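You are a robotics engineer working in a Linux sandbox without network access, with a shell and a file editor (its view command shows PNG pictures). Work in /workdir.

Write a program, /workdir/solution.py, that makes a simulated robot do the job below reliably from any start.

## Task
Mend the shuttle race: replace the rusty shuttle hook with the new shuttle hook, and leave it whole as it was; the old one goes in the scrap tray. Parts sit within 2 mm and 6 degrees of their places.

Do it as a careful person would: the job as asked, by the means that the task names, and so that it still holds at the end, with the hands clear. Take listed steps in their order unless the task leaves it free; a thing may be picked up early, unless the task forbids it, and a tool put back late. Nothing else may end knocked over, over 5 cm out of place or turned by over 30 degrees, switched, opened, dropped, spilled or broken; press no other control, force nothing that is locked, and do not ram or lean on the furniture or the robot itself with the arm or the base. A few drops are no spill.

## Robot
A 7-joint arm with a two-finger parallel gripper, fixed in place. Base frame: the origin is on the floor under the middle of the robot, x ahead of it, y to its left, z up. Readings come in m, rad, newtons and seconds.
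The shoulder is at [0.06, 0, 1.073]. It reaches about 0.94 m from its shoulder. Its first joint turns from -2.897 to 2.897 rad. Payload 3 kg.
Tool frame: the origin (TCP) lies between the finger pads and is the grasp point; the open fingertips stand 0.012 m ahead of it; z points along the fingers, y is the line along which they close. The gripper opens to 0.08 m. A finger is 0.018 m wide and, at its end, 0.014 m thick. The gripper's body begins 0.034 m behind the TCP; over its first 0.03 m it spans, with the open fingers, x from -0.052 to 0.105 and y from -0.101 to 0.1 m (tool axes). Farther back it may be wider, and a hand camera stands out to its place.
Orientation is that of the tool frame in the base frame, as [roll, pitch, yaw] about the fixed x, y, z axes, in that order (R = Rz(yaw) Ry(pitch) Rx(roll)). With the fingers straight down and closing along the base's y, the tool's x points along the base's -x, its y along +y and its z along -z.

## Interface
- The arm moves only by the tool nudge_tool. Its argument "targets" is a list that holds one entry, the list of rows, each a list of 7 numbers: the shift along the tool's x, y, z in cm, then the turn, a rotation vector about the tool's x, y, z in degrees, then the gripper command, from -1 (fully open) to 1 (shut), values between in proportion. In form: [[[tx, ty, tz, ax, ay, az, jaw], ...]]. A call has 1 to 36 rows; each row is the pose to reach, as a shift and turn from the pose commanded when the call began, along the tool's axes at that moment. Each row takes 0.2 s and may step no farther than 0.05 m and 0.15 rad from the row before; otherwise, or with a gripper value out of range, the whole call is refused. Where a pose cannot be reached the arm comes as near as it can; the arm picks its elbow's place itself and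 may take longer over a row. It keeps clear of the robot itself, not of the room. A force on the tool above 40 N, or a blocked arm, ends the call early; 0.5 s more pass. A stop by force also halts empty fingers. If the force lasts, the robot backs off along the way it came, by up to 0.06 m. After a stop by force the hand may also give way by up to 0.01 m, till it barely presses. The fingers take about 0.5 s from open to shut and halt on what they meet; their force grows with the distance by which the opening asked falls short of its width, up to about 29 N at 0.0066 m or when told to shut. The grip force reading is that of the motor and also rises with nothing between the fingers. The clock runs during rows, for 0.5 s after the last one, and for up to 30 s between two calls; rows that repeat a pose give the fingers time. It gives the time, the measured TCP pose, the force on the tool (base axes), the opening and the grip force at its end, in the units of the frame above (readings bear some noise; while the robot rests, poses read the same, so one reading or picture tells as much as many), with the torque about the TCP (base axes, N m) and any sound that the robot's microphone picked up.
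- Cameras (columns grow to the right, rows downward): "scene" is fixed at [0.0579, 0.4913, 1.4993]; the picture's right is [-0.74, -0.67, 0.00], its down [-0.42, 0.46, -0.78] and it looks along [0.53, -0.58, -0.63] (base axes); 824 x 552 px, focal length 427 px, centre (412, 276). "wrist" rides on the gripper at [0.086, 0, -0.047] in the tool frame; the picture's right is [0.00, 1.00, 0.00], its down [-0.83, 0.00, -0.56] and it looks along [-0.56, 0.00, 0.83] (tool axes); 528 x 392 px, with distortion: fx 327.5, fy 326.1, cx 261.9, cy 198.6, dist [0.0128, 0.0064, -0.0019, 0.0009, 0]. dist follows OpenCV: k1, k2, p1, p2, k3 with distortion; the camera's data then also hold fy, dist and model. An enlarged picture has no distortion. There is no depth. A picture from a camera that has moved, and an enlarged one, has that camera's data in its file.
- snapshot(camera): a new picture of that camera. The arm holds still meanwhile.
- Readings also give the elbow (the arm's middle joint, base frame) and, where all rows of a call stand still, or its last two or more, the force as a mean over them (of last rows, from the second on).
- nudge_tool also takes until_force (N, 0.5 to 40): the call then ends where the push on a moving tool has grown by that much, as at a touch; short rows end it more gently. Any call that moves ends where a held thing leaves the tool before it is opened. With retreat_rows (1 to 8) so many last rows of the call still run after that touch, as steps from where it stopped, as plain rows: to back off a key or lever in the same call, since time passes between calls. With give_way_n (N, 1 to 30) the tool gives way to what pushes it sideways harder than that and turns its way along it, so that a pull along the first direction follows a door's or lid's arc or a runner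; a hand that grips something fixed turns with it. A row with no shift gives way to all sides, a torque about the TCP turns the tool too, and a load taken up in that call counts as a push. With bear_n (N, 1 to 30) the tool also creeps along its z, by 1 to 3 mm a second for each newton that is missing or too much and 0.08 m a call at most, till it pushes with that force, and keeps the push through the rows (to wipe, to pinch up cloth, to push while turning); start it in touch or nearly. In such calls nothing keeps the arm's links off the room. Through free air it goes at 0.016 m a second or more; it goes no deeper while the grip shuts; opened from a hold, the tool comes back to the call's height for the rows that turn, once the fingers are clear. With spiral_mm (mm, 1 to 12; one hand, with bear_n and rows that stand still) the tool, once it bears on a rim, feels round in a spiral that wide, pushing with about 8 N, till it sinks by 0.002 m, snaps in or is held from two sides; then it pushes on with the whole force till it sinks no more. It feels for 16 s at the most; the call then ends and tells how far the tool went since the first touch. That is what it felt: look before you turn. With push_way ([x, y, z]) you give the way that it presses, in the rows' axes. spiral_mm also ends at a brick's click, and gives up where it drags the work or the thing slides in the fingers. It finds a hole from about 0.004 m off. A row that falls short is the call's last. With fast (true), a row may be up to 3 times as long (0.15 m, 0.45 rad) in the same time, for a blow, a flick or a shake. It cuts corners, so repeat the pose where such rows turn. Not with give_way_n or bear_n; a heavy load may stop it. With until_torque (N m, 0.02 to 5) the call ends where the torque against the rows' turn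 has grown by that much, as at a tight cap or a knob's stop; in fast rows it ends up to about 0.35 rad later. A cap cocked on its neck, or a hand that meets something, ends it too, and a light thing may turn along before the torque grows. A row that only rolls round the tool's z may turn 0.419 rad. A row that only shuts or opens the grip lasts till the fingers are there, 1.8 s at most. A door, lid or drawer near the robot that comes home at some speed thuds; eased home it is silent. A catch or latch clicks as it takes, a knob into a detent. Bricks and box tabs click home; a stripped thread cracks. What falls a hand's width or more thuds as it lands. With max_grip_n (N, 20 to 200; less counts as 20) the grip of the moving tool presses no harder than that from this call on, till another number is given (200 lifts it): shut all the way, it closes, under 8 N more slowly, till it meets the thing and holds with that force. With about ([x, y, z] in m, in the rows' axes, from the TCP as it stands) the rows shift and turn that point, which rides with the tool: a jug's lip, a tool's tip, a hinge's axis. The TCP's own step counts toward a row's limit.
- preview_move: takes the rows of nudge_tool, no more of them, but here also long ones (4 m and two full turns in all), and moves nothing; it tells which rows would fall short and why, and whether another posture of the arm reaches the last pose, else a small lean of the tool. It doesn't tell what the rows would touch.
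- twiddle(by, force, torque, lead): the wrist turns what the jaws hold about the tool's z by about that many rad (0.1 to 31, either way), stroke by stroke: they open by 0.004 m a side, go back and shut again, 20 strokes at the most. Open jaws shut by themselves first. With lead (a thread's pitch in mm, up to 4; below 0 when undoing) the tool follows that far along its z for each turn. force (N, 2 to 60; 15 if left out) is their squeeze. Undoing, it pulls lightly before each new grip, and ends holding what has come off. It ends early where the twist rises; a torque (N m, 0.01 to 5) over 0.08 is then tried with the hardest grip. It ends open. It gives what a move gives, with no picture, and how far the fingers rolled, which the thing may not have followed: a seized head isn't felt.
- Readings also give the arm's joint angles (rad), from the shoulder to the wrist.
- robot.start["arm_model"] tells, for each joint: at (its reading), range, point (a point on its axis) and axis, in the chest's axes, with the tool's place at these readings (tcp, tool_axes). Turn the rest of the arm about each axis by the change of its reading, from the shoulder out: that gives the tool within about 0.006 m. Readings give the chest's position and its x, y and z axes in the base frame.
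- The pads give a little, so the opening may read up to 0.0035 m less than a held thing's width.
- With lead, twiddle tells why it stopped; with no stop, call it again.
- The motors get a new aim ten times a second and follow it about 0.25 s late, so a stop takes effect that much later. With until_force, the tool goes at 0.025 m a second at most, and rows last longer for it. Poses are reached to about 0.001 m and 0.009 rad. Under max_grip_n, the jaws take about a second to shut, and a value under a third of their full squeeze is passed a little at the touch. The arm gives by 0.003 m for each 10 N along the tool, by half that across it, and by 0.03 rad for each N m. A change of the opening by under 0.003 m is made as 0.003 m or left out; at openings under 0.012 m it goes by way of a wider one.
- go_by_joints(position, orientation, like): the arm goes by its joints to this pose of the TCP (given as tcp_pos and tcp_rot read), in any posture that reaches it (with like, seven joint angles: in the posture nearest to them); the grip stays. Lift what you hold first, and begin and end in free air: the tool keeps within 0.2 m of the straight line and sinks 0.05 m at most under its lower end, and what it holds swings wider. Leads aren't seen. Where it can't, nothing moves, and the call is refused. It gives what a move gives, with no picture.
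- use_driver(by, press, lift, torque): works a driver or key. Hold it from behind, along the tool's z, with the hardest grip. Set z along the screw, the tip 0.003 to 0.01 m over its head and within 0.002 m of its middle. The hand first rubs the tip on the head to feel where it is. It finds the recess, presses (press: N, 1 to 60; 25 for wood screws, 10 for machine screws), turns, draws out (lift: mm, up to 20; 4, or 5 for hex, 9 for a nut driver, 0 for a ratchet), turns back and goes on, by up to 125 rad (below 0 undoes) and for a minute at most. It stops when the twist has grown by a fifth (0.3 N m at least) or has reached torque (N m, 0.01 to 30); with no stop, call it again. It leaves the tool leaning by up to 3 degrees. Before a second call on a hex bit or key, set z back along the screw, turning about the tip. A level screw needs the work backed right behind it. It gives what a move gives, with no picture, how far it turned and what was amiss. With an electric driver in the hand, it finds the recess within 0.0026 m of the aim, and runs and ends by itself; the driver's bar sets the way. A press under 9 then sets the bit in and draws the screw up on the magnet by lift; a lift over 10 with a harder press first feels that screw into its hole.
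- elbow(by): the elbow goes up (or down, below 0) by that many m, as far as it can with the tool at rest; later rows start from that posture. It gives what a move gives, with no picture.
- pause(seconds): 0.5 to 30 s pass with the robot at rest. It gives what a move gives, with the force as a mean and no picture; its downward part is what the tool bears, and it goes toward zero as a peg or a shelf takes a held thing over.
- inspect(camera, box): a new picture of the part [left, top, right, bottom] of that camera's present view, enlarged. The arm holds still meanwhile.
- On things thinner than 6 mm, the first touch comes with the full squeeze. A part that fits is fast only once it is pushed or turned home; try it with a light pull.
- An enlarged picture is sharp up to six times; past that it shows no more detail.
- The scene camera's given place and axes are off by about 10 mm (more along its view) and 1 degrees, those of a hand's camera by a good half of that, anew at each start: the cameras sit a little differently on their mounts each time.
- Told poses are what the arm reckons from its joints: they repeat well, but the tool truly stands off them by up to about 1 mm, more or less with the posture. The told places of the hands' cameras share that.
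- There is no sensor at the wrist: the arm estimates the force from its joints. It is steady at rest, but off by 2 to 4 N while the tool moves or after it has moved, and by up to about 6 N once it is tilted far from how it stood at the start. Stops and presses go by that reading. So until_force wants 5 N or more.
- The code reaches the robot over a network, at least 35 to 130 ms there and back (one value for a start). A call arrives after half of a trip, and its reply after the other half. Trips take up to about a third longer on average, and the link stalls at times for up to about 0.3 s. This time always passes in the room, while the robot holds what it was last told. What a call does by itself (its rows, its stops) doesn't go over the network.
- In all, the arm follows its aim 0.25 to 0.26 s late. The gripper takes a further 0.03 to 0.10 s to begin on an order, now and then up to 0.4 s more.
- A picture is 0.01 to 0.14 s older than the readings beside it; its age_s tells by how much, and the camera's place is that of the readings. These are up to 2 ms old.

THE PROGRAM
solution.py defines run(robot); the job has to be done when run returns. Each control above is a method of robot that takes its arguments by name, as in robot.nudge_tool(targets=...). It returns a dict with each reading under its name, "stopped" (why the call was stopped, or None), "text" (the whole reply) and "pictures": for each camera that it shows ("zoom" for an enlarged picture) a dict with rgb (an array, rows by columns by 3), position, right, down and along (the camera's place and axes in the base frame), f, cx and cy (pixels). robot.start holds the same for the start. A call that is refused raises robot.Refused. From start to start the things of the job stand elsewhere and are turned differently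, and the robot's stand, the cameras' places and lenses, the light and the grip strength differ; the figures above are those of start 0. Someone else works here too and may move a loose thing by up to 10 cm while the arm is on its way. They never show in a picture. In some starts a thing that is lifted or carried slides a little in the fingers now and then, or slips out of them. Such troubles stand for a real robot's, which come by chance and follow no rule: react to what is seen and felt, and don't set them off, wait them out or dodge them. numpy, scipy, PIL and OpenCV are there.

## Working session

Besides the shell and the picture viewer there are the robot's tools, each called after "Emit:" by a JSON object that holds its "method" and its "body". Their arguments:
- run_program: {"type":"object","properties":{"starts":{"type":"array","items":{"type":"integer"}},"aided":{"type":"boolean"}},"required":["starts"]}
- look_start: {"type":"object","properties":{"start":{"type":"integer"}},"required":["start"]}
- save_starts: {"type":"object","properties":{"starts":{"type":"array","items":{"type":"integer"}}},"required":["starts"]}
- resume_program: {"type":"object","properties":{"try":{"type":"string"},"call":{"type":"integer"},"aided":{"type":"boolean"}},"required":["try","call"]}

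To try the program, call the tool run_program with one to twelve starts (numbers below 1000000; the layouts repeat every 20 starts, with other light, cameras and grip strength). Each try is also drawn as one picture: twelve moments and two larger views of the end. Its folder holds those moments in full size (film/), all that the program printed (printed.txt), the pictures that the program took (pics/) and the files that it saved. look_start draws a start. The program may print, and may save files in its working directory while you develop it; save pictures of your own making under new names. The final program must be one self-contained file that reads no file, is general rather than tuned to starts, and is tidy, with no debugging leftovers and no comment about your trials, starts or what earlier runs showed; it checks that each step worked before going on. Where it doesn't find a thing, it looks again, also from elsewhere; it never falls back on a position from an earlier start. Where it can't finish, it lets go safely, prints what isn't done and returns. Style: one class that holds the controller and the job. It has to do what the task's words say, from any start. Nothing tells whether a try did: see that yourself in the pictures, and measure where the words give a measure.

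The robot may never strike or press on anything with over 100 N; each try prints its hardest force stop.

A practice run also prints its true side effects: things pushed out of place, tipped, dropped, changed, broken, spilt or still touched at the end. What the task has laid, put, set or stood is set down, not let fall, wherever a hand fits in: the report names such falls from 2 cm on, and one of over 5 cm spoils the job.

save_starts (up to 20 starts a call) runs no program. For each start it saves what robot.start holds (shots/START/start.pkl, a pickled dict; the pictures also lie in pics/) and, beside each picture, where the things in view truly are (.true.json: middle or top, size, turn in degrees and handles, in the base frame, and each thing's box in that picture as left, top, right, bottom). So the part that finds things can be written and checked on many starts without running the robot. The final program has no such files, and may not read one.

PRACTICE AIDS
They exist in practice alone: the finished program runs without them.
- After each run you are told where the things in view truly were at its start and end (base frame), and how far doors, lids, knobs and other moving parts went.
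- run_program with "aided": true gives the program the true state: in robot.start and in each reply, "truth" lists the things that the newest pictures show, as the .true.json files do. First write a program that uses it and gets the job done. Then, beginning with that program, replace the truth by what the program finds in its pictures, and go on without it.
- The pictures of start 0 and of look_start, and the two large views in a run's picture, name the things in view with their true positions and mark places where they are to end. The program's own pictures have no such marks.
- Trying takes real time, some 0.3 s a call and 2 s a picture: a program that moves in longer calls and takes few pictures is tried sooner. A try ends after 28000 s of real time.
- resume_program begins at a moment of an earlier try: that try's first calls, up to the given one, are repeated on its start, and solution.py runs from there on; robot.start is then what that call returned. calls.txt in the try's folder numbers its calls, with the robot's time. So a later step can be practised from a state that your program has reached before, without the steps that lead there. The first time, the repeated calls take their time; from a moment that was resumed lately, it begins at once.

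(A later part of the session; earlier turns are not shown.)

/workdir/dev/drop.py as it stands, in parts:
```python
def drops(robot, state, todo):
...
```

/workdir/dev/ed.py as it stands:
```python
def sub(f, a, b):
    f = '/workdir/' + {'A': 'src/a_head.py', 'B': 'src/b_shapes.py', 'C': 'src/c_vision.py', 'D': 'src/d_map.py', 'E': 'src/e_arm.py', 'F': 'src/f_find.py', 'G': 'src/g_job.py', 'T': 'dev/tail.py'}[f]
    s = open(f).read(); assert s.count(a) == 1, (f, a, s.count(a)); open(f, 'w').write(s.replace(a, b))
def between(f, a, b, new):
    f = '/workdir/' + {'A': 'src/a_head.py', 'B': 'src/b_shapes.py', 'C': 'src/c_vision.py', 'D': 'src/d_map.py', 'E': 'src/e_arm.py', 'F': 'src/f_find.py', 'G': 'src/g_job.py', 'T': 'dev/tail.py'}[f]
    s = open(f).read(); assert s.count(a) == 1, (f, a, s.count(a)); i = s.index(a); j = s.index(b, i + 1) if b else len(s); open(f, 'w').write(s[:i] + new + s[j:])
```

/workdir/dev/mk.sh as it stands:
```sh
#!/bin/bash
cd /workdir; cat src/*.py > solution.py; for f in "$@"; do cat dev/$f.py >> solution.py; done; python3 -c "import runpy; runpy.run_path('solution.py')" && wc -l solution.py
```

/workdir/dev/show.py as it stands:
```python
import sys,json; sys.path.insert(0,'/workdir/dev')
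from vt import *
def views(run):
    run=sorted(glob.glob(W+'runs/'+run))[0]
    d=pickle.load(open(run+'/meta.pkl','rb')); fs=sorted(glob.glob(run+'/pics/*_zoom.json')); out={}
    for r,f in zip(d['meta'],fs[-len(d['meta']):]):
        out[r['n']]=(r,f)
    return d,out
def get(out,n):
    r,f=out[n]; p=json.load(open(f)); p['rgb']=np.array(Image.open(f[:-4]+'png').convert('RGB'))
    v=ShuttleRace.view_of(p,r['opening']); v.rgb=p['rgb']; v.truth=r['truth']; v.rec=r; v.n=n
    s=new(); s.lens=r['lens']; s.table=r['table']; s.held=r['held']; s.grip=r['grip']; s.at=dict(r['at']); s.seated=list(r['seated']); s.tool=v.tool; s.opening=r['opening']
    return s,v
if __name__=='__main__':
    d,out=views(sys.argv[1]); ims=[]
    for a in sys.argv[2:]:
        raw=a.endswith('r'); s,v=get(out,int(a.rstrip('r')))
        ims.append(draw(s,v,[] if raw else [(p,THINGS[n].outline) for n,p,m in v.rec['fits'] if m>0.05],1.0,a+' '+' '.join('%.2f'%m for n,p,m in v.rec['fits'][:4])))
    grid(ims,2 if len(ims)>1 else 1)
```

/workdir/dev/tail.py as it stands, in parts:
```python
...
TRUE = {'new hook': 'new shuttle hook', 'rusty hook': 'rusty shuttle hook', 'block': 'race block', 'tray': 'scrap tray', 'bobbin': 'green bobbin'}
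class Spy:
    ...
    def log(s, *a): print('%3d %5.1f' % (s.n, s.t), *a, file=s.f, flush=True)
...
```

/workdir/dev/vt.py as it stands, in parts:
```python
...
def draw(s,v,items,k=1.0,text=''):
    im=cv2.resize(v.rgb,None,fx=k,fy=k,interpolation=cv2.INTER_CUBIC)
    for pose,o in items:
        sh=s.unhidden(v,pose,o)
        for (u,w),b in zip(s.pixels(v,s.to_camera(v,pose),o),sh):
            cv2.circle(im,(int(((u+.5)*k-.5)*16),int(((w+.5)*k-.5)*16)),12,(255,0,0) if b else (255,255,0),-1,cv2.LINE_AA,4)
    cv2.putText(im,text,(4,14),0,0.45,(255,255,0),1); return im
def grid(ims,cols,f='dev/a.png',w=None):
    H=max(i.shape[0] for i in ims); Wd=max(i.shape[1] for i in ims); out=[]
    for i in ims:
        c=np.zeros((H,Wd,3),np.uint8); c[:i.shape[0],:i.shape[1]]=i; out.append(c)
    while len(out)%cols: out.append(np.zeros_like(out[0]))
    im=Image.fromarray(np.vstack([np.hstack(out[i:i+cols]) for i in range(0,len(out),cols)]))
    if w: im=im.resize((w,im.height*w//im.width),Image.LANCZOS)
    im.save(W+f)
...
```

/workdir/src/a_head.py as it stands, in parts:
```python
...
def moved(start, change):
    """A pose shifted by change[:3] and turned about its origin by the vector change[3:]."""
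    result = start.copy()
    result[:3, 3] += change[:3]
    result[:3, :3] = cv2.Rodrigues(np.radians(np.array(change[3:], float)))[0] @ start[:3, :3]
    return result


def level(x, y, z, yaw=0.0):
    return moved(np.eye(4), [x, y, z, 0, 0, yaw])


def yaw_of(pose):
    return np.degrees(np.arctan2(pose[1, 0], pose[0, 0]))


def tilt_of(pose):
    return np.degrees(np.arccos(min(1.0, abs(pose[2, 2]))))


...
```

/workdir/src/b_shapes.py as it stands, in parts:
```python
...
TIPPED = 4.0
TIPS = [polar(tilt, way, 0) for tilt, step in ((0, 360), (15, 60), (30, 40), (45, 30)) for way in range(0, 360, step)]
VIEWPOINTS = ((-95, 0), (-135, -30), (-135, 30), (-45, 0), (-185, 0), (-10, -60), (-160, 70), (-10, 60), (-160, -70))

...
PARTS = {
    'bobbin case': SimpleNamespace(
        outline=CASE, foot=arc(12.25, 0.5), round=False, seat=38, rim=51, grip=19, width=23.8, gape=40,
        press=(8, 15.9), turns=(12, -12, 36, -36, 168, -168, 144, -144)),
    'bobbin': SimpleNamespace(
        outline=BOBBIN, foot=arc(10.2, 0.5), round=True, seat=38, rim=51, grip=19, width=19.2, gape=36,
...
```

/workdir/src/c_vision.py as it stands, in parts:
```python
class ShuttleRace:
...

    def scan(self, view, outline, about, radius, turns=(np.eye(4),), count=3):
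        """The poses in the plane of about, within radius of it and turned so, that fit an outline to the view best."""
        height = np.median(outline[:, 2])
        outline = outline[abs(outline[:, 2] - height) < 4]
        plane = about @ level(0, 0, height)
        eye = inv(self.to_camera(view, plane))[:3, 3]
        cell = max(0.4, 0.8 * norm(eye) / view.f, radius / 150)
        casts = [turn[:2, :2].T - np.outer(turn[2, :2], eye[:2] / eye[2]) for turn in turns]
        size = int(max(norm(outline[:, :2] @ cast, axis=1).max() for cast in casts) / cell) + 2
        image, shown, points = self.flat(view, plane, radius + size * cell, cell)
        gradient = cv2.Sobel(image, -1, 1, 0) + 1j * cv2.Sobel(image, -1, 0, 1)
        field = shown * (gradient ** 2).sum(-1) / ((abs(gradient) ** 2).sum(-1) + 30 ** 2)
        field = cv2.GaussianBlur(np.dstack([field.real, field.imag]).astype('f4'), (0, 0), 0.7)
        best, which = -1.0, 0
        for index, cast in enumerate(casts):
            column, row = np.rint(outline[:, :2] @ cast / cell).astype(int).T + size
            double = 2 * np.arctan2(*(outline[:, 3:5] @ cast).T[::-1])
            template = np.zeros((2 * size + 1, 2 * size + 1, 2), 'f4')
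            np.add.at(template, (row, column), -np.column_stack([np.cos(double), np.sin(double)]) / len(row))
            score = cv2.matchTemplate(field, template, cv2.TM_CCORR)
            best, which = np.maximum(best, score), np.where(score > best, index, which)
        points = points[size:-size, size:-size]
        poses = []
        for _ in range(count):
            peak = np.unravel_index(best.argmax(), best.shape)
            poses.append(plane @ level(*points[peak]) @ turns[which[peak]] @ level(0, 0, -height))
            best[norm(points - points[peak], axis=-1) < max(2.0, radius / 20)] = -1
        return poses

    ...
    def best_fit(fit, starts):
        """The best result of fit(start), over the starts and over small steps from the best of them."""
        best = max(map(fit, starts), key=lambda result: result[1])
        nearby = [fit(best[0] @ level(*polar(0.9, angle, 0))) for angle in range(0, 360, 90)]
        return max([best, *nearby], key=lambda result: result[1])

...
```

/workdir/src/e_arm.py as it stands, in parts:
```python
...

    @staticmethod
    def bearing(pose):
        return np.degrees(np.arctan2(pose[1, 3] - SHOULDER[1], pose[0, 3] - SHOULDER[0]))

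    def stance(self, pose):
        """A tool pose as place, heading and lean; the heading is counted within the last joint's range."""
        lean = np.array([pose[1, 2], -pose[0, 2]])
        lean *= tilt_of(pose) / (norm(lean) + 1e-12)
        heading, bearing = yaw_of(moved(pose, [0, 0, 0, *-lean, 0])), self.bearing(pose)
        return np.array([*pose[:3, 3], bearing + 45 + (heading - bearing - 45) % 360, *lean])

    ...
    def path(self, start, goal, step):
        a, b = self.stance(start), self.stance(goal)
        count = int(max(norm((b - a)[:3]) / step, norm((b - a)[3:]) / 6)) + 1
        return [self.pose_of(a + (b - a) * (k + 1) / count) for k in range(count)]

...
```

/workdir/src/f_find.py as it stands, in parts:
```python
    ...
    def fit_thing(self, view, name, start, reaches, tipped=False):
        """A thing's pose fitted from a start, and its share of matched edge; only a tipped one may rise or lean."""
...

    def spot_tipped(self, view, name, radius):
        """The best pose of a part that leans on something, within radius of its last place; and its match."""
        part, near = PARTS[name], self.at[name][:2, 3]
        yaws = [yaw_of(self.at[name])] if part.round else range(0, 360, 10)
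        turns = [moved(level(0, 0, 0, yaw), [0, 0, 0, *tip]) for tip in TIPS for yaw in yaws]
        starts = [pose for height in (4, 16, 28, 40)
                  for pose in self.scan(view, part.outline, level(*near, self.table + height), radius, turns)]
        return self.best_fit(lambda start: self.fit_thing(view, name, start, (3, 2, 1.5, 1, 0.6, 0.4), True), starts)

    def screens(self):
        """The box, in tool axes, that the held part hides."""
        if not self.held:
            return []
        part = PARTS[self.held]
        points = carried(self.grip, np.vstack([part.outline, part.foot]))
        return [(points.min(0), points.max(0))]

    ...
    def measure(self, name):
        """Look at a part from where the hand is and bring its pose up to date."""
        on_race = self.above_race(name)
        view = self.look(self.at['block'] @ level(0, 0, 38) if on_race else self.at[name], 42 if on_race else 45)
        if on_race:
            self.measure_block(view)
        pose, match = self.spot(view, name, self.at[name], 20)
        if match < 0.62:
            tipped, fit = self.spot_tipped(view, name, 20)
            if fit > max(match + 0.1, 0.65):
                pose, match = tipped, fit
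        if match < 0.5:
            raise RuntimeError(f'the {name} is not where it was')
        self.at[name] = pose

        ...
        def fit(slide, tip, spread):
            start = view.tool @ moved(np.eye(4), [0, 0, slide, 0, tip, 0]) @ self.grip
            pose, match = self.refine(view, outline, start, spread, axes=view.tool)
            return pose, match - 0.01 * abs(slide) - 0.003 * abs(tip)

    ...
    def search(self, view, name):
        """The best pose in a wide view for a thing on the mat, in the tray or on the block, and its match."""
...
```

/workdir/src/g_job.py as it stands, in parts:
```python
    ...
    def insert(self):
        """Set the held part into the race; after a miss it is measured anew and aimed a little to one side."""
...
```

Emit:
{"method": "resume_program", "body": {"try": "039_start68", "call": 131, "aided": true}}

```text
start 68: the program ran to its end; ended at 902 s after 516 calls; force stops 0; side effects: none; picture: runs/042_start68/film.png
truly, at the start (base frame, m): race block middle [0.595, 0.454, 0.804], turned 41.0 degrees; new shuttle hook middle [0.53, 0.348, 0.784], turned 120.0 degrees; race ring middle [0.595, 0.454, 0.816], turned 41.0 degrees; bobbin case middle [0.587, 0.464, 0.823], turned 41.0 degrees; rusty shuttle hook middle [0.592, 0.458, 0.82], turned 41.0 degrees; race scrap top [0.464, 0.264, 0.781], turned 39.0 degrees; scrap tray middle [0.464, 0.264, 0.787], turned 39.0 degrees
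truly, at the end (base frame, m): race block middle [0.595, 0.454, 0.804], turned 41.0 degrees; new shuttle hook middle [0.593, 0.456, 0.82], turned 44.0 degrees; green bobbin middle [0.503, 0.455, 0.783], turned 12.0 degrees; race ring middle [0.626, 0.419, 0.803], turned 21.0 degrees; bobbin case middle [0.661, 0.384, 0.785], turned 41.0 degrees; rusty shuttle hook middle [0.46, 0.268, 0.788], turned 40.0 degrees; race scrap top [0.464, 0.264, 0.781], turned 39.0 degrees; scrap tray middle [0.464, 0.264, 0.787], turned 39.0 degrees; thread spool middle [0.361, 0.44, 0.809], turned -133.0 degrees; thread spool middle [0.395, 0.474, 0.809], turned 179.0 degrees; thread spool middle [0.429, 0.508, 0.809], turned -27.0 degrees; thread spool middle [0.327, 0.474, 0.809], turned 144.0 degrees; thread spool middle [0.293, 0.44, 0.809], turned -54.0 degrees; thread spool middle [0.361, 0.508, 0.809], turned -172.0 degrees; spool rack middle [0.361, 0.474, 0.798], turned -135.0 degrees; thread spool middle [0.395, 0.542, 0.809], turned 90.0 degrees
Setback: the race ring has shifted in the fingers.
Setback: the race ring is not where it was.
```

```bash
cd /workdir && grep -E "DROP(PED|OK|FAIL)|PRINT|tipped|PICK|WIDE|stopped|Error" $(ls -d runs/*_start68 | tail -1)/log.txt | cut -c1-170
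```

```text
  4 166.0 PICK race ring [412.5 342.9 791.2 y-78.6 t0.0] turn -30 room 15.0 reach 146.8
 12 186.9    nudge 14 [-104.44 -253.46   -0.03   -0.07    0.03    0.      1.  ] feel -> [602.3 471.3 854.4] F [1.5, 0.0, -0.5] w 56.7 stopped in row 12: the force on the 
 12 186.9 PRINT real the hand met something on its way
 15 189.8 DROPPED race ring block 62 0 TRUE [609.0 473.0 800.0 y44.0 t23]
 23 207.4  tipped 23 race ring 70 [637.8 533.7 784.9 y37.1 t43.1] m 0.00 TRUE [609.0 473.0 800.0 y44.0 t23]
 26 210.3  tipped 26 race ring 70 [598.8 463.5 823.1 y40.5 t13.1] m 0.45 TRUE [609.0 473.0 800.0 y44.0 t23]
 29 213.4  tipped 29 race ring 70 [637.1 529.8 785.7 y38.4 t40.6] m 0.00 TRUE [609.0 473.0 800.0 y44.0 t23]
 32 216.9  tipped 32 race ring 70 [606.9 472.2 812.5 y39.1 t22.7] m 0.84 TRUE [609.0 473.0 800.0 y44.0 t23]
 34 220.9 PICK race ring [610.2 476.6 828.1 y-138.2 t9.1] turn -87 room 10.2 reach 104.6
 55 254.6 DROPOK
 57 255.6 PICK race ring [502.0 390.3 791.3 y-138.6 t0.0] turn -90 room 15.0 reach 113.9
 68 270.8 DROPPED race ring block 10 8 TRUE [601.0 489.0 800.0 y54.0 t30]
 76 281.6  tipped 76 race ring 70 [640.1 528.0 785.6 y38.3 t41.1] m 0.00 TRUE [601.0 489.0 800.0 y54.0 t30]
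 79 284.7  tipped 79 race ring 70 [599.0 484.7 820.0 y40.6 t26.0] m 0.45 TRUE [601.0 489.0 800.0 y54.0 t30]
 82 287.2  tipped 82 race ring 70 [611.5 473.0 780.1 y41.3 t3.1] m 0.00 TRUE [601.0 489.0 800.0 y54.0 t30]
 85 289.8  tipped 85 race ring 70 [614.2 470.0 781.8 y41.4 t1.4] m 0.00 TRUE [601.0 489.0 800.0 y54.0 t30]
 88 292.8  tipped 88 race ring 70 [596.8 484.9 820.8 y40.2 t16.1] m 0.37 TRUE [601.0 489.0 800.0 y54.0 t30]
 91 295.9  tipped 91 race ring 70 [637.1 529.7 785.6 y38.1 t40.9] m 0.00 TRUE [601.0 489.0 800.0 y54.0 t30]
 94 299.5  tipped 94 race ring 70 [597.8 487.6 815.6 y43.0 t29.9] m 0.84 TRUE [601.0 489.0 800.0 y54.0 t30]
 96 303.6 PICK race ring [602.8 493.6 830.7 y-119.3 t16.7] turn -72 room 8.7 reach 112.9
101 309.3 PRINT Setback: the race ring has shifted in the fingers.
105 313.9  hold 105 WIDE 0.25 race ring grip [11.52  0.   11.43] change [0. 0. 0.] [0. 0. 0.] m 0.42 [597.7 343.6 839.6 y41.0 t0.2] TRUE [599.0 344.0 839.0 y51.0 t0]
107 317.1    nudge 7 [21.56 -0.1  22.27 -0.17 -0.07  0.08  1.  ] feel -> [597.8 342.5 810.1] F [1.2, 0.1, -0.4] w 56.7 stopped in row 6: the force on the tool changed by 
111 326.0  hold 111 WIDE 0.25 race ring grip [10.81 -0.01 20.59] change [-0.71 -0.01  9.16] [-0.19 -5.37  0.01] m 0.54 [505.7 403.7 836.6 y26.5 t5.2] TRUE [503.0 399.0 84
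126 349.8 DROPOK
128 350.8 PICK race ring [496.8 394.1 791.2 y-154.0 t0.0] turn -90 room 11.2 reach 98.0
139 366.0 DROPPED race ring block 0 -12 TRUE [605.0 443.0 800.0 y36.0 t26]
147 375.3  tipped 147 race ring 70 [602.5 444.6 813.3 y27.4 t25.8] m 0.84 TRUE [605.0 443.0 800.0 y36.0 t26]
149 389.9 PICK race ring [606.6 439.7 826.4 y-54.3 t25.8] turn 8 room 3.5 reach 96.3
168 413.6 DROPOK
170 414.6 PICK race ring [589.5 342.9 791.4 y-38.8 t0.0] turn 10 room 13.7 reach 95.7
182 429.6 DROPPED race ring block -50 -40 TRUE [582.0 394.0 771.0 y45.0 t33]
190 440.7  tipped 190 race ring 70 [582.2 397.2 792.6 y36.8 t33.4] m 0.82 TRUE [582.0 394.0 771.0 y45.0 t33]
192 445.3 PICK race ring [580.8 388.5 807.0 y-97.5 t4.2] turn -44 room 13.5 reach 155.2
212 473.8 DROPOK
214 474.8 PICK race ring [500.4 366.8 791.1 y-98.6 t0.0] turn -50 room 15.0 reach 155.6
224 488.4 DROPPED race ring tray 40 0 TRUE [495.0 290.0 797.0 y51.0 t0]
232 498.2  tipped 232 race ring 70 [560.3 251.3 785.8 y38.0 t45.5] m 0.00 TRUE [495.0 290.0 797.0 y51.0 t0]
235 501.6  tipped 235 race ring 70 [494.1 289.6 797.1 y41.4 t0.1] m 0.78 TRUE [495.0 290.0 797.0 y51.0 t0]
237 505.8 PICK race ring [494.4 289.6 811.2 y-78.6 t0.1] turn -30 room 5.4 reach 136.2
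255 528.1 DROPOK
257 529.1 PICK race ring [556.7 351.1 791.2 y-78.6 t0.0] turn -30 room 15.0 reach 137.8
268 544.4 DROPPED race ring bobbin case 22 0 TRUE [670.0 390.0 774.0 y49.0 t15]
276 553.6  tipped 276 race ring 70 [668.6 390.6 784.2 y41.8 t15.2] m 0.80 TRUE [670.0 390.0 774.0 y49.0 t15]
278 559.2 PICK race ring [671.5 389.9 799.4 y-160.5 t8.6] turn -112 room 6.5 reach 91.3
296 584.4 DROPOK
298 585.4 PICK race ring [516.7 382.6 791.2 y-139.1 t0.0] turn -90 room 15.0 reach 114.9
310 601.2 DROPPED race ring bobbin 20 0 TRUE [514.0 465.0 773.0 y40.0 t26]
318 611.1  tipped 318 race ring 70 [515.0 464.2 789.8 y42.5 t26.4] m 0.86 TRUE [514.0 465.0 773.0 y40.0 t26]
320 618.2 PICK race ring [510.0 467.0 803.7 y-0.3 t14.5] turn 47 room 11.3 reach 61.1
338 641.7 DROPOK
340 642.7 PICK race ring [517.2 358.7 791.3 y1.5 t0.0] turn 50 room 14.7 reach 60.6
350 660.5 DROPPED race ring block 0 -60 TRUE [635.0 408.0 791.0 y39.0 t12]
358 673.5  tipped 358 race ring 70 [634.2 409.4 796.6 y42.0 t11.9] m 0.88 TRUE [635.0 408.0 791.0 y39.0 t12]
360 689.1 PICK race ring [635.4 407.5 812.4 y141.7 t4.3] turn -170 room 4.3 reach 40.4
378 714.8 DROPOK
380 715.8 PICK race ring [596.4 341.4 791.4 y-118.5 t0.0] turn -70 room 15.0 reach 143.0
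391 730.6 DROPPED race ring block -30 0 TRUE [545.0 413.0 777.0 y41.0 t39]
401 740.2  tipped 401 race ring 70 [546.5 415.8 794.9 y39.9 t38.9] m 0.85 TRUE [545.0 413.0 777.0 y41.0 t39]
403 745.8 PICK race ring [538.0 408.6 808.9 y-139.3 t6.0] turn -90 room 6.5 reach 114.2
423 774.6 DROPOK
425 775.6 PICK race ring [468.8 366.6 791.1 y-138.8 t0.0] turn -90 room 10.8 reach 113.3
435 794.9 DROPPED race ring block 0 30 TRUE [568.0 485.0 783.0 y32.0 t38]
443 806.1  tipped 443 race ring 70 [586.2 498.3 784.4 y38.3 t41.2] m 0.44 TRUE [568.0 485.0 783.0 y32.0 t38]
446 809.8  tipped 446 race ring 70 [569.4 483.0 804.4 y45.9 t37.6] m 0.87 TRUE [568.0 485.0 783.0 y32.0 t38]
448 814.4 PICK race ring [563.0 490.9 817.6 y161.8 t21.1] turn -154 room 10.0 reach 35.6
468 841.7  tipped 468 race ring 20 [578.8 356.0 804.6 y25.6 t15.7] m 0.22 TRUE [590.0 343.0 777.0 y8.0 t0]
468 841.7 PRINT Setback: the race ring is not where it was.
476 854.7 DROPOK
478 855.7 PICK race ring [588.8 342.8 791.5 y-133.6 t0.0] turn -70 room 14.6 reach 127.5
490 871.6 DROPPED race ring block 0 -42 TRUE [626.0 419.0 768.0 y21.0 t54]
498 880.9  tipped 498 race ring 70 [609.7 468.7 776.3 y26.4 t0.4] m 0.00 TRUE [626.0 419.0 768.0 y21.0 t54]
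501 884.2  tipped 501 race ring 70 [617.9 475.5 779.2 y26.4 t1.1] m 0.00 TRUE [626.0 419.0 768.0 y21.0 t54]
504 887.9  tipped 504 race ring 70 [616.6 420.9 808.3 y27.5 t46.3] m 0.42 TRUE [626.0 419.0 768.0 y21.0 t54]
507 891.5  tipped 507 race ring 70 [620.2 469.1 779.0 y26.4 t1.3] m 0.00 TRUE [626.0 419.0 768.0 y21.0 t54]
510 895.0  tipped 510 race ring 70 [609.7 461.4 777.3 y26.4 t1.1] m 0.00 TRUE [626.0 419.0 768.0 y21.0 t54]
513 898.7  tipped 513 race ring 70 [612.3 478.5 779.1 y26.4 t1.4] m 0.00 TRUE [626.0 419.0 768.0 y21.0 t54]
516 901.8  tipped 516 race ring 70 [612.5 470.8 777.6 y26.4 t1.6] m 0.00 TRUE [626.0 419.0 768.0 y21.0 t54]
516 901.8 PRINT recover failed the race ring was not found
516 901.8 DROPFAIL the race ring was not found
```

```bash
cd /workdir && awk '$1>=9 && $1<=15' runs/042_start68/log.txt | cut -c1-200; grep -n "^12\b\|^ *143\b" runs/042_start68/calls.txt | cut -c1-300; python3 - <<'E'
import sys; sys.path.insert(0,'dev')
from show import *
d,out=views('042_start68')
ims=[]
for n in (15,19,23,498):
    n=min(out,key=lambda k:abs(k-n)); s,v=get(out,n); ims.append(draw(s,v,[(np.eye(4),d['tall'])] if n<22 else [],1.0,str(n)))
grid(ims,2)
E
```

```text
  9 172.3   look [412.7 343.1 791.8 y-78.7 t0.1]
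  9 172.3  hold 9  race ring grip [-0.01 -0.07 14.12] change [-0.16 -0.07  0.02] [-0.   -0.01 -0.  ] m 0.82 [412.8 343.1 777.6 y41.4 t0.0] TRUE [414.0 343.0 777.0 y41.0 t0]
 10 174.2    nudge 6 [ 0.    0.02 -8.5   0.    0.    0.    1.  ]  -> [413.  343.7 799.6] F [1.5, 0.3, -1.5] w 56.7  
 11 176.8    nudge 10 [  0.     0.09 -54.58   0.     0.     0.     1.  ]  -> [413.2 343.8 854.5] F [1.0, 0.2, -1.9] w 56.7  
 12 186.9    nudge 14 [-104.44 -253.46   -0.03   -0.07    0.03    0.      1.  ] feel -> [602.3 471.3 854.4] F [1.5, 0.0, -0.5] w 56.7 stopped in row 12: the force on the tool changed by as much as was
 12 186.9 PRINT real the hand met something on its way
 13 188.2    nudge 2 [ 0.  0.  0.  0.  0.  0. -1.]  -> [602.3 471.4 854.5] F [1.5, -0.1, 0.1] w 79.7  
 15 189.8   look [601.6 470.6 854.4 y-78.7 t0.1]
 15 189.8 DROPPED race ring block 62 0 TRUE [609.0 473.0 800.0 y44.0 t23]
 15 189.8 RECOVER race ring
12:12 11.3 s nudge_tool
143:143 186.9 s nudge_tool
```

View /workdir/dev/a.png

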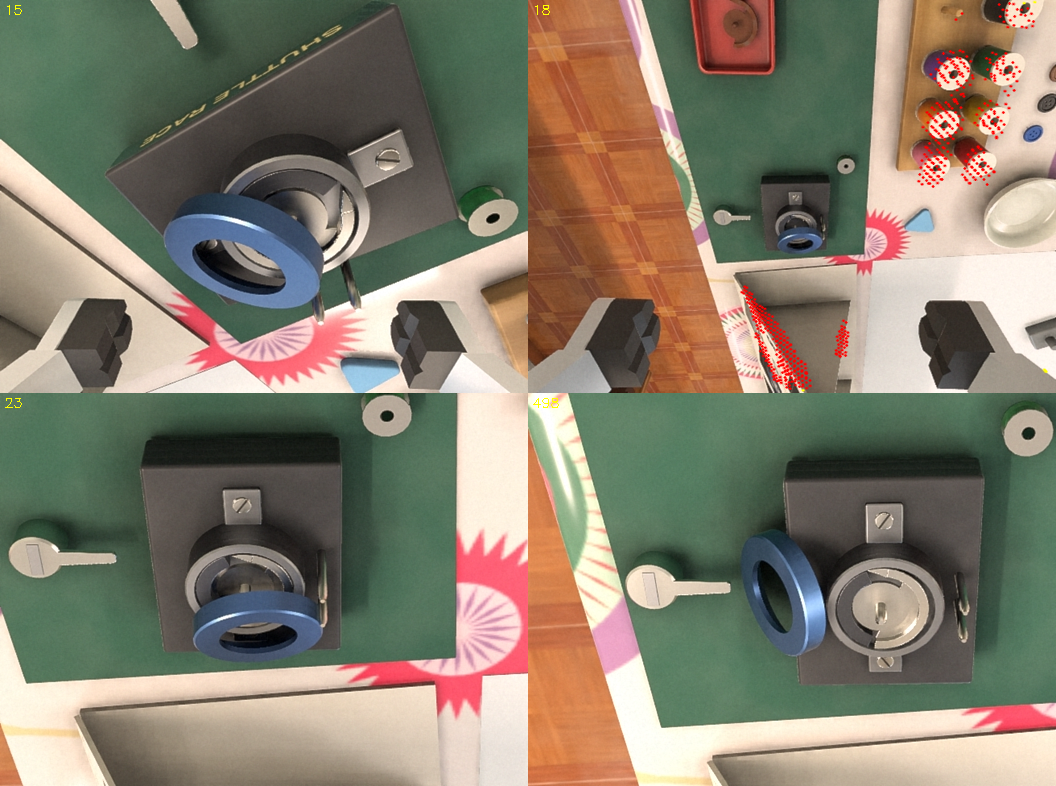

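```bash
cd /workdir/dev && python3 - <<'E'
from ed import *
between('B',"TIPS = [","VIEWPOINTS = (","")
sub('C',"turns=(np.eye(4),), count=3):","turns=(np.eye(4),), count=3, cell=0.4):")
sub('C',"cell = max(0.4, 0.8 * norm(eye) / view.f, radius / 150)","cell = max(cell, 0.8 * norm(eye) / view.f, radius / 150)")
between('F',"        yaws = [yaw_of(self.at[name])] if part.round","    def screens(self","""        yaws, step = ([yaw_of(self.at[name])], 7.5) if part.round else (range(0, 360, 10), 15)
        tips = [tip for tip in product(np.arange(-60, 61, step), repeat=2) if norm(tip) < 63]
        turns = [moved(level(0, 0, 0, yaw), [0, 0, 0, *tip, 0]) for tip in tips for yaw in yaws]
        starts = [pose for height in (4, 16, 28, 40)
                  for pose in self.scan(view, part.outline, level(*near, self.table + height), radius, turns, cell=CELL)]
        return self.best_fit(lambda start: self.fit_thing(view, name, start, (3, 2, 1.5, 1, 0.6, 0.4), True), starts)

""")
E
cd ..; cat > dev/t21.py <<'E'
import sys,re; sys.path.insert(0,'/workdir/dev')
from show import *
import vt
from multiprocessing import Pool
cv2.setNumThreads(1)
jobs=[]
for run in sys.argv[2:]:
    R=sorted(glob.glob(W+'runs/'+run))[0]
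    for l in open(R+'/log.txt'):
        m=re.search(r'tipped (\d+) (.*?) (\d+) \[.*TRUE \[(\S+) (\S+) \S+ y\S+ t(\d+)',l)
        if m: jobs.append((run,int(m[1]),m[2],int(m[3]),float(m[4]),float(m[5]),int(m[6])))
def job(a):
    run,n,name,rad,x,y,t,cell=a; vt.CELL=cell
    d,out=views(run); s,v=get(out,n); t0=time.time(); p,m=s.spot_tipped(v,name,rad)
    return '%s %d t%d: err %.0f t%.0f m %.2f %.0fs'%(run[:3],n,t,np.hypot(p[0,3]-x,p[1,3]-y),tilt_of(p),m,time.time()-t0)
cells=eval(sys.argv[1])
with Pool(8) as P: res=[P.map(job,[j+(c,) for j in jobs]) for c in cells]
for r in zip(*res): print(r[0],*['| '+x.split(':')[1] for x in r[1:]])
E
nproc; python3 dev/t21.py '[0.7,1.0,1.4]' '042*'
```

```text
2
042 23 t23: err 79 t54 m 0.00 18s |  err 79 t54 m 0.00 12s |  err 79 t54 m 0.00 7s
042 26 t23: err 67 t52 m 0.00 17s |  err 68 t52 m 0.00 11s |  err 68 t52 m 0.00 7s
042 29 t23: err 55 t39 m 0.00 20s |  err 55 t39 m 0.00 12s |  err 60 t38 m 0.00 8s
042 32 t23: err 69 t54 m 0.00 17s |  err 68 t54 m 0.00 11s |  err 67 t54 m 0.00 7s
042 76 t30: err 58 t43 m 0.00 19s |  err 56 t43 m 0.00 12s |  err 85 t51 m 0.00 8s
042 79 t30: err 60 t46 m 0.00 18s |  err 48 t46 m 0.00 11s |  err 44 t46 m 0.00 7s
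042 82 t30: err 6 t58 m 0.72 18s |  err 59 t45 m 0.00 12s |  err 65 t45 m 0.00 7s
042 85 t30: err 89 t54 m 0.00 18s |  err 84 t54 m 0.00 12s |  err 84 t54 m 0.00 7s
042 88 t30: err 66 t52 m 0.00 18s |  err 61 t52 m 0.00 11s |  err 61 t52 m 0.00 7s
042 91 t30: err 55 t38 m 0.00 21s |  err 58 t38 m 0.00 12s |  err 56 t38 m 0.00 8s
042 94 t30: err 66 t54 m 0.00 18s |  err 63 t54 m 0.00 11s |  err 63 t54 m 0.00 7s
042 147 t26: err 3 t26 m 0.84 18s |  err 3 t26 m 0.84 12s |  err 88 t45 m 0.00 7s
042 190 t33: err 3 t33 m 0.82 19s |  err 3 t33 m 0.82 12s |  err 3 t33 m 0.82 7s
042 232 t0: err 70 t59 m 0.00 17s |  err 70 t59 m 0.00 10s |  err 70 t59 m 0.00 7s
042 235 t0: err 1 t0 m 0.78 17s |  err 1 t0 m 0.77 10s |  err 1 t0 m 0.78 7s
042 276 t15: err 2 t15 m 0.80 20s |  err 2 t15 m 0.80 12s |  err 2 t15 m 0.80 8s
042 318 t26: err 1 t26 m 0.86 17s |  err 2 t27 m 0.86 11s |  err 1 t26 m 0.86 7s
042 358 t12: err 2 t12 m 0.88 19s |  err 2 t12 m 0.88 12s |  err 2 t12 m 0.88 8s
042 401 t39: err 3 t39 m 0.84 17s |  err 3 t38 m 0.84 11s |  err 3 t38 m 0.84 7s
042 443 t38: err 86 t44 m 0.00 18s |  err 85 t44 m 0.00 12s |  err 86 t44 m 0.00 8s
042 446 t38: err 2 t38 m 0.88 17s |  err 2 t38 m 0.88 11s |  err 2 t38 m 0.88 7s
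042 468 t0: err 28 t16 m 0.20 8s |  err 28 t16 m 0.20 6s |  err 1 t0 m 0.00 4s
042 498 t54: err 78 t65 m 0.00 18s |  err 78 t65 m 0.00 11s |  err 74 t65 m 0.00 7s
042 501 t54: err 90 t42 m 0.00 18s |  err 89 t42 m 0.00 12s |  err 87 t42 m 0.00 8s
042 504 t54: err 11 t67 m 0.51 14s |  err 11 t67 m 0.51 9s |  err 11 t67 m 0.50 6s
042 507 t54: err 91 t44 m 0.00 12s |  err 88 t44 m 0.00 8s |  err 89 t44 m 0.00 5s
042 510 t54: err 6 t57 m 0.52 11s |  err 45 t13 m 0.00 6s |  err 47 t9 m 0.00 5s
042 513 t54: err 90 t43 m 0.00 11s |  err 79 t51 m 0.00 7s |  err 88 t44 m 0.00 5s
042 516 t54: err 74 t46 m 0.00 10s |  err 74 t46 m 0.00 6s |  err 76 t46 m 0.00 4s
```

```bash
cd /workdir/dev && python3 - <<'E'
from ed import *
between('F',"        yaws, step = ([yaw_of","    def screens(self","""        yaws, tilts, marked = range(0, 360, 10), range(-30, 31, 15), view
        if part.round:
            yaws, tilts = [yaw_of(self.at[name])], range(-60, 61, 10)
        if name == 'race ring':
            blue = np.clip(view.image[..., 2:] - 1.15 * view.image[..., :2].max(-1, keepdims=True), 0, 12)
            marked = SimpleNamespace(**dict(vars(view), image=np.repeat(2 * blue, 3, -1)))
        tips = [tip for tip in product(tilts, tilts) if norm(tip) < 1.15 * max(tilts)]
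        turns = [moved(level(0, 0, 0, yaw), [0, 0, 0, *tip, 0]) for tip in tips for yaw in yaws]
        starts = [pose for height in (4, 16, 28, 40)
                  for pose in self.scan(marked, part.outline, level(*near, self.table + height), radius, turns, cell=CELL)]
        return self.best_fit(lambda start: self.fit_thing(view, name, start, (3, 2, 1.5, 1, 0.6, 0.4), True), starts)

""")
E
cd ..; sed -i 's/Pool(8)/Pool(2)/' dev/t21.py; python3 dev/t21.py '[0.7,1.2]' '042*'
```

```text
042 23 t23: err 2 t23 m 0.84 3s |  err 2 t23 m 0.84 2s
042 26 t23: err 3 t23 m 0.85 3s |  err 3 t23 m 0.85 1s
042 29 t23: err 9 t59 m 0.70 3s |  err 8 t59 m 0.70 2s
042 32 t23: err 2 t23 m 0.84 3s |  err 2 t23 m 0.85 1s
042 76 t30: err 8 t44 m 0.41 3s |  err 11 t42 m 0.47 2s
042 79 t30: err 4 t67 m 0.59 3s |  err 35 t51 m 0.38 2s
042 82 t30: err 5 t58 m 0.72 3s |  err 6 t43 m 0.49 2s
042 85 t30: err 6 t59 m 0.75 3s |  err 6 t59 m 0.75 2s
042 88 t30: err 5 t34 m 0.51 3s |  err 2 t34 m 0.53 1s
042 91 t30: err 15 t40 m 0.43 3s |  err 3 t40 m 0.44 2s
042 94 t30: err 7 t35 m 0.49 3s |  err 3 t33 m 0.50 1s
042 147 t26: err 3 t26 m 0.84 3s |  err 3 t26 m 0.84 2s
042 190 t33: err 3 t33 m 0.82 3s |  err 3 t33 m 0.82 2s
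042 232 t0: err 31 t71 m 0.27 3s |  err 29 t66 m 0.25 1s
042 235 t0: err 1 t0 m 0.78 3s |  err 1 t0 m 0.78 1s
042 276 t15: err 2 t15 m 0.80 3s |  err 2 t15 m 0.80 2s
042 318 t26: err 2 t26 m 0.86 3s |  err 1 t26 m 0.86 1s
042 358 t12: err 2 t12 m 0.88 3s |  err 2 t12 m 0.88 2s
042 401 t39: err 3 t40 m 0.84 3s |  err 3 t40 m 0.84 1s
042 443 t38: err 3 t38 m 0.84 3s |  err 3 t38 m 0.84 2s
042 446 t38: err 2 t38 m 0.88 3s |  err 2 t38 m 0.88 1s
042 468 t0: err 14 t54 m 0.16 1s |  err 21 t52 m 0.18 1s
042 498 t54: err 6 t57 m 0.56 3s |  err 6 t54 m 0.83 1s
042 501 t54: err 12 t56 m 0.55 3s |  err 11 t56 m 0.54 1s
042 504 t54: err 5 t54 m 0.83 3s |  err 5 t54 m 0.83 1s
042 507 t54: err 18 t63 m 0.51 3s |  err 22 t63 m 0.50 1s
042 510 t54: err 6 t57 m 0.52 3s |  err 6 t57 m 0.52 1s
042 513 t54: err 5 t54 m 0.82 3s |  err 5 t54 m 0.82 1s
042 516 t54: err 9 t56 m 0.55 3s |  err 9 t56 m 0.55 2s
```

```bash
cd /workdir/dev && python3 - <<'E'
from ed import *
between('C',"    @staticmethod\n    def best_fit","    @staticmethod\n    def pad_outline",'''    @staticmethod
    def best_fit(fit, starts, steps=((0.9, 0, 0, 0, 0, 0), (0, 0.9, 0, 0, 0, 0)), rounds=1):
        """The best result of fit(start), over the starts and over steps to either side from the best of them."""
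        best = max(map(fit, starts), key=lambda result: result[1])
        for _ in range(rounds):
            nearby = [fit(best[0] @ moved(np.eye(4), sign * np.array(step))) for step in steps for sign in (1, -1)]
            best = max([best, *nearby], key=lambda result: result[1])
        return best

''')
sub('F',"(3, 2, 1.5, 1, 0.6, 0.4), True), starts)","(3, 2, 1.5, 1, 0.6, 0.4), True), starts,\n                             np.diag([4, 4, 9, 10, 10, 0])[:5], 4)")
E
cd ..; python3 dev/t21.py '[0.7,1.2]' '042*' | awk '{ if ($9<0.8 || $16<0.8) print }'
```

```text
(no output)
```

```bash
cd /workdir; python3 dev/t21.py '[0.7,1.2]' '042*' | grep -E "m 0\.[0-7]"
```

```text
042 29 t23: err 6 t59 m 0.72 3s |  err 7 t59 m 0.72 2s
042 76 t30: err 5 t41 m 0.51 3s |  err 14 t41 m 0.54 2s
042 79 t30: err 6 t66 m 0.70 3s |  err 35 t41 m 0.42 2s
042 82 t30: err 6 t58 m 0.73 3s |  err 13 t43 m 0.49 2s
042 85 t30: err 5 t59 m 0.75 3s |  err 5 t59 m 0.75 2s
042 91 t30: err 13 t40 m 0.46 3s |  err 7 t40 m 0.47 2s
042 232 t0: err 31 t74 m 0.28 3s |  err 29 t66 m 0.25 1s
042 235 t0: err 1 t0 m 0.78 3s |  err 1 t0 m 0.78 2s
042 468 t0: err 17 t53 m 0.18 2s |  err 16 t52 m 0.17 1s
042 501 t54: err 12 t56 m 0.55 3s |  err 12 t56 m 0.54 2s
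042 507 t54: err 13 t64 m 0.55 3s |  err 11 t64 m 0.54 2s
042 510 t54: err 6 t57 m 0.52 3s |  err 6 t57 m 0.52 2s
042 516 t54: err 8 t56 m 0.55 3s |  err 9 t56 m 0.54 2s
```

```bash
cd /workdir/dev && python3 - <<'E'
from ed import *
between('F',"    def spot_tipped(self","    def screens(self",'''    def spot_tipped(self, view, name, radius):
        """The best pose of a part that leans on something, within radius of its last place; and its match."""
        part, marked = PARTS[name], view
        if name == 'race ring':
            blue = np.clip(view.image[..., 2:] - 1.15 * view.image[..., :2].max(-1, keepdims=True), 0, 12)
            marked = SimpleNamespace(**dict(vars(view), image=np.repeat(2 * blue, 3, -1)))
        yaws = [yaw_of(self.at[name])] if part.round else range(0, 360, 10)
        tilts = range(-60, 61, 10) if name == 'race ring' else range(-30, 31, 15)
        turns = [moved(level(0, 0, 0, yaw), [0, 0, 0, *tip, 0])
                 for tip in product(tilts, tilts) if norm(tip) < 1.15 * max(tilts) for yaw in yaws]
        starts = [pose for height in (4, 16, 28, 40) for pose in self.scan(
            marked, part.outline, level(*self.at[name][:2, 3], self.table + height), radius, turns, cell=0.7)]
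        return self.best_fit(lambda start: self.fit_thing(view, name, start, (3, 2, 1.5, 1, 0.6, 0.4), True),
                             starts, np.diag([4, 4, 9, 10, 10, 0])[:5], rounds=3)

''')
sub('F','''        if match < 0.62:
            tipped, fit = self.spot_tipped(view, name, 20)
            if fit > max(match + 0.1, 0.65):
''','''        if match < 0.62 or tilt_of(pose) > TIPPED:
            tipped, fit = self.spot_tipped(view, name, 20)
            if fit > max(match + 0.05, 0.65):
''')
E
cd ..; cat > dev/e1.py <<'E'
def run(robot):
    R, C, B, H = 'race ring', 'bobbin case', 'bobbin', 'new hook'
    drops(robot, '039_start68/state107.pkl', [(B,B,0,0),(C,C,0,0),(H,H,0,0),(R,'block',0,-42),(H,'block',0,0),(H,'block',-45,-10),(H,'block',-20,0),(H,'block',-58,0),(C,'block',-40,0),(C,'block',-55,0),(C,'block',-10,0),(B,'block',-45,-20),(B,'block',-3,0),(B,'block',-56,0)])
E
dev/mk.sh tail res drop e1
```

```text
1291 solution.py
```

Emit:
{"method": "resume_program", "body": {"try": "039_start68", "call": 107, "aided": true}}

```text
start 68: the program ran to its end; ended at 2096 s after 953 calls; force stops 0; side effects: race block is still touched; picture: runs/043_start68/film.png
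truly, at the start (base frame, m): race block middle [0.595, 0.454, 0.804], turned 41.0 degrees; new shuttle hook middle [0.53, 0.348, 0.784], turned 120.0 degrees; race ring middle [0.595, 0.454, 0.816], turned 41.0 degrees; bobbin case middle [0.587, 0.464, 0.823], turned 41.0 degrees; rusty shuttle hook middle [0.592, 0.458, 0.82], turned 41.0 degrees; race scrap top [0.464, 0.264, 0.781], turned 39.0 degrees; scrap tray middle [0.464, 0.264, 0.787], turned 39.0 degrees
truly, at the end (base frame, m): race block middle [0.595, 0.454, 0.804], turned 41.0 degrees; new shuttle hook middle [0.527, 0.413, 0.782], turned -177.0 degrees; green bobbin middle [0.525, 0.433, 0.787], turned -169.0 degrees; rusty shuttle hook middle [0.46, 0.268, 0.788], turned 40.0 degrees; race scrap top [0.464, 0.264, 0.781], turned 39.0 degrees; thread spool middle [0.429, 0.508, 0.809], turned -27.0 degrees; thread spool middle [0.395, 0.474, 0.809], turned 179.0 degrees; thread spool middle [0.361, 0.44, 0.809], turned -133.0 degrees; thread spool middle [0.395, 0.542, 0.809], turned 90.0 degrees; spool rack middle [0.361, 0.474, 0.798], turned -135.0 degrees; thread spool middle [0.361, 0.508, 0.809], turned -172.0 degrees; scrap tray middle [0.464, 0.264, 0.787], turned 39.0 degrees; thread spool middle [0.327, 0.474, 0.809], turned 144.0 degrees; thread spool middle [0.293, 0.44, 0.809], turned -54.0 degrees; button middle [0.278, 0.552, 0.777], turned -132.0 degrees; small jar middle [0.209, 0.52, 0.811], turned -135.0 degrees
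Setback: the bobbin case is not where it was.
Setback: the bobbin case is not where it was.
Setback: the bobbin case is not where it was.
Setback: the bobbin case is not where it was.
Setback: the bobbin case is not where it was.
Setback: the bobbin case is not where it was.
Setback: the bobbin case is not where it was.
Setback: the bobbin case is not where it was.
Setback: the bobbin case is not where it was.
Setback: the bobbin case is not where it was.
Setback: the race ring is not where it was.
Setback: the race ring is not where it was.
Setback: the race ring is not where it was.
Setback: the race ring was not found.
Setback: the race ring was not found.
Setback: the race ring was not found.
Setback: the race ring is not where it was.
Setback: the race ring is not where it was.
Setback: the race ring is not where it was.
Setback: the race ring was not found.
Setback: the arm fell short of its goal.
Setback: the fingers missed the new hook.
Setback: the new hook is not where it was.
Setback: the new hook is not where it was.
Setback: the fingers met something over the new hook.
Setback: the new hook is not where it was.
Setback: the new hook is not where it was.
Setback: the fingers missed the new hook.
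Setback: the new hook is not where it was.
Setback: the new hook is not where it was.
Setback: the new hook is not where it was.
Setback: the fingers missed the new hook.
Setback: the new hook is not where it was.
Setback: the new hook is not where it was.
Setback: the fingers met something over the new hook.
Setback: the new hook is not where it was.
Setback: the new hook is not where it was.
Setback: the fingers met something over the new hook.
Setback: the fingers met something over the bobbin.
Setback: the fingers met something over the bobbin.
Setback: the fingers met something over the bobbin.
Setback: the fingers met something over the bobbin.
Setback: the fingers met something over the bobbin.
Setback: the fingers met something over the bobbin.
Setback: the fingers met something over the bobbin.
Setback: the fingers met something over the bobbin.
Setback: the bobbin is not where it was.
Setback: the fingers met something over the bobbin.
```

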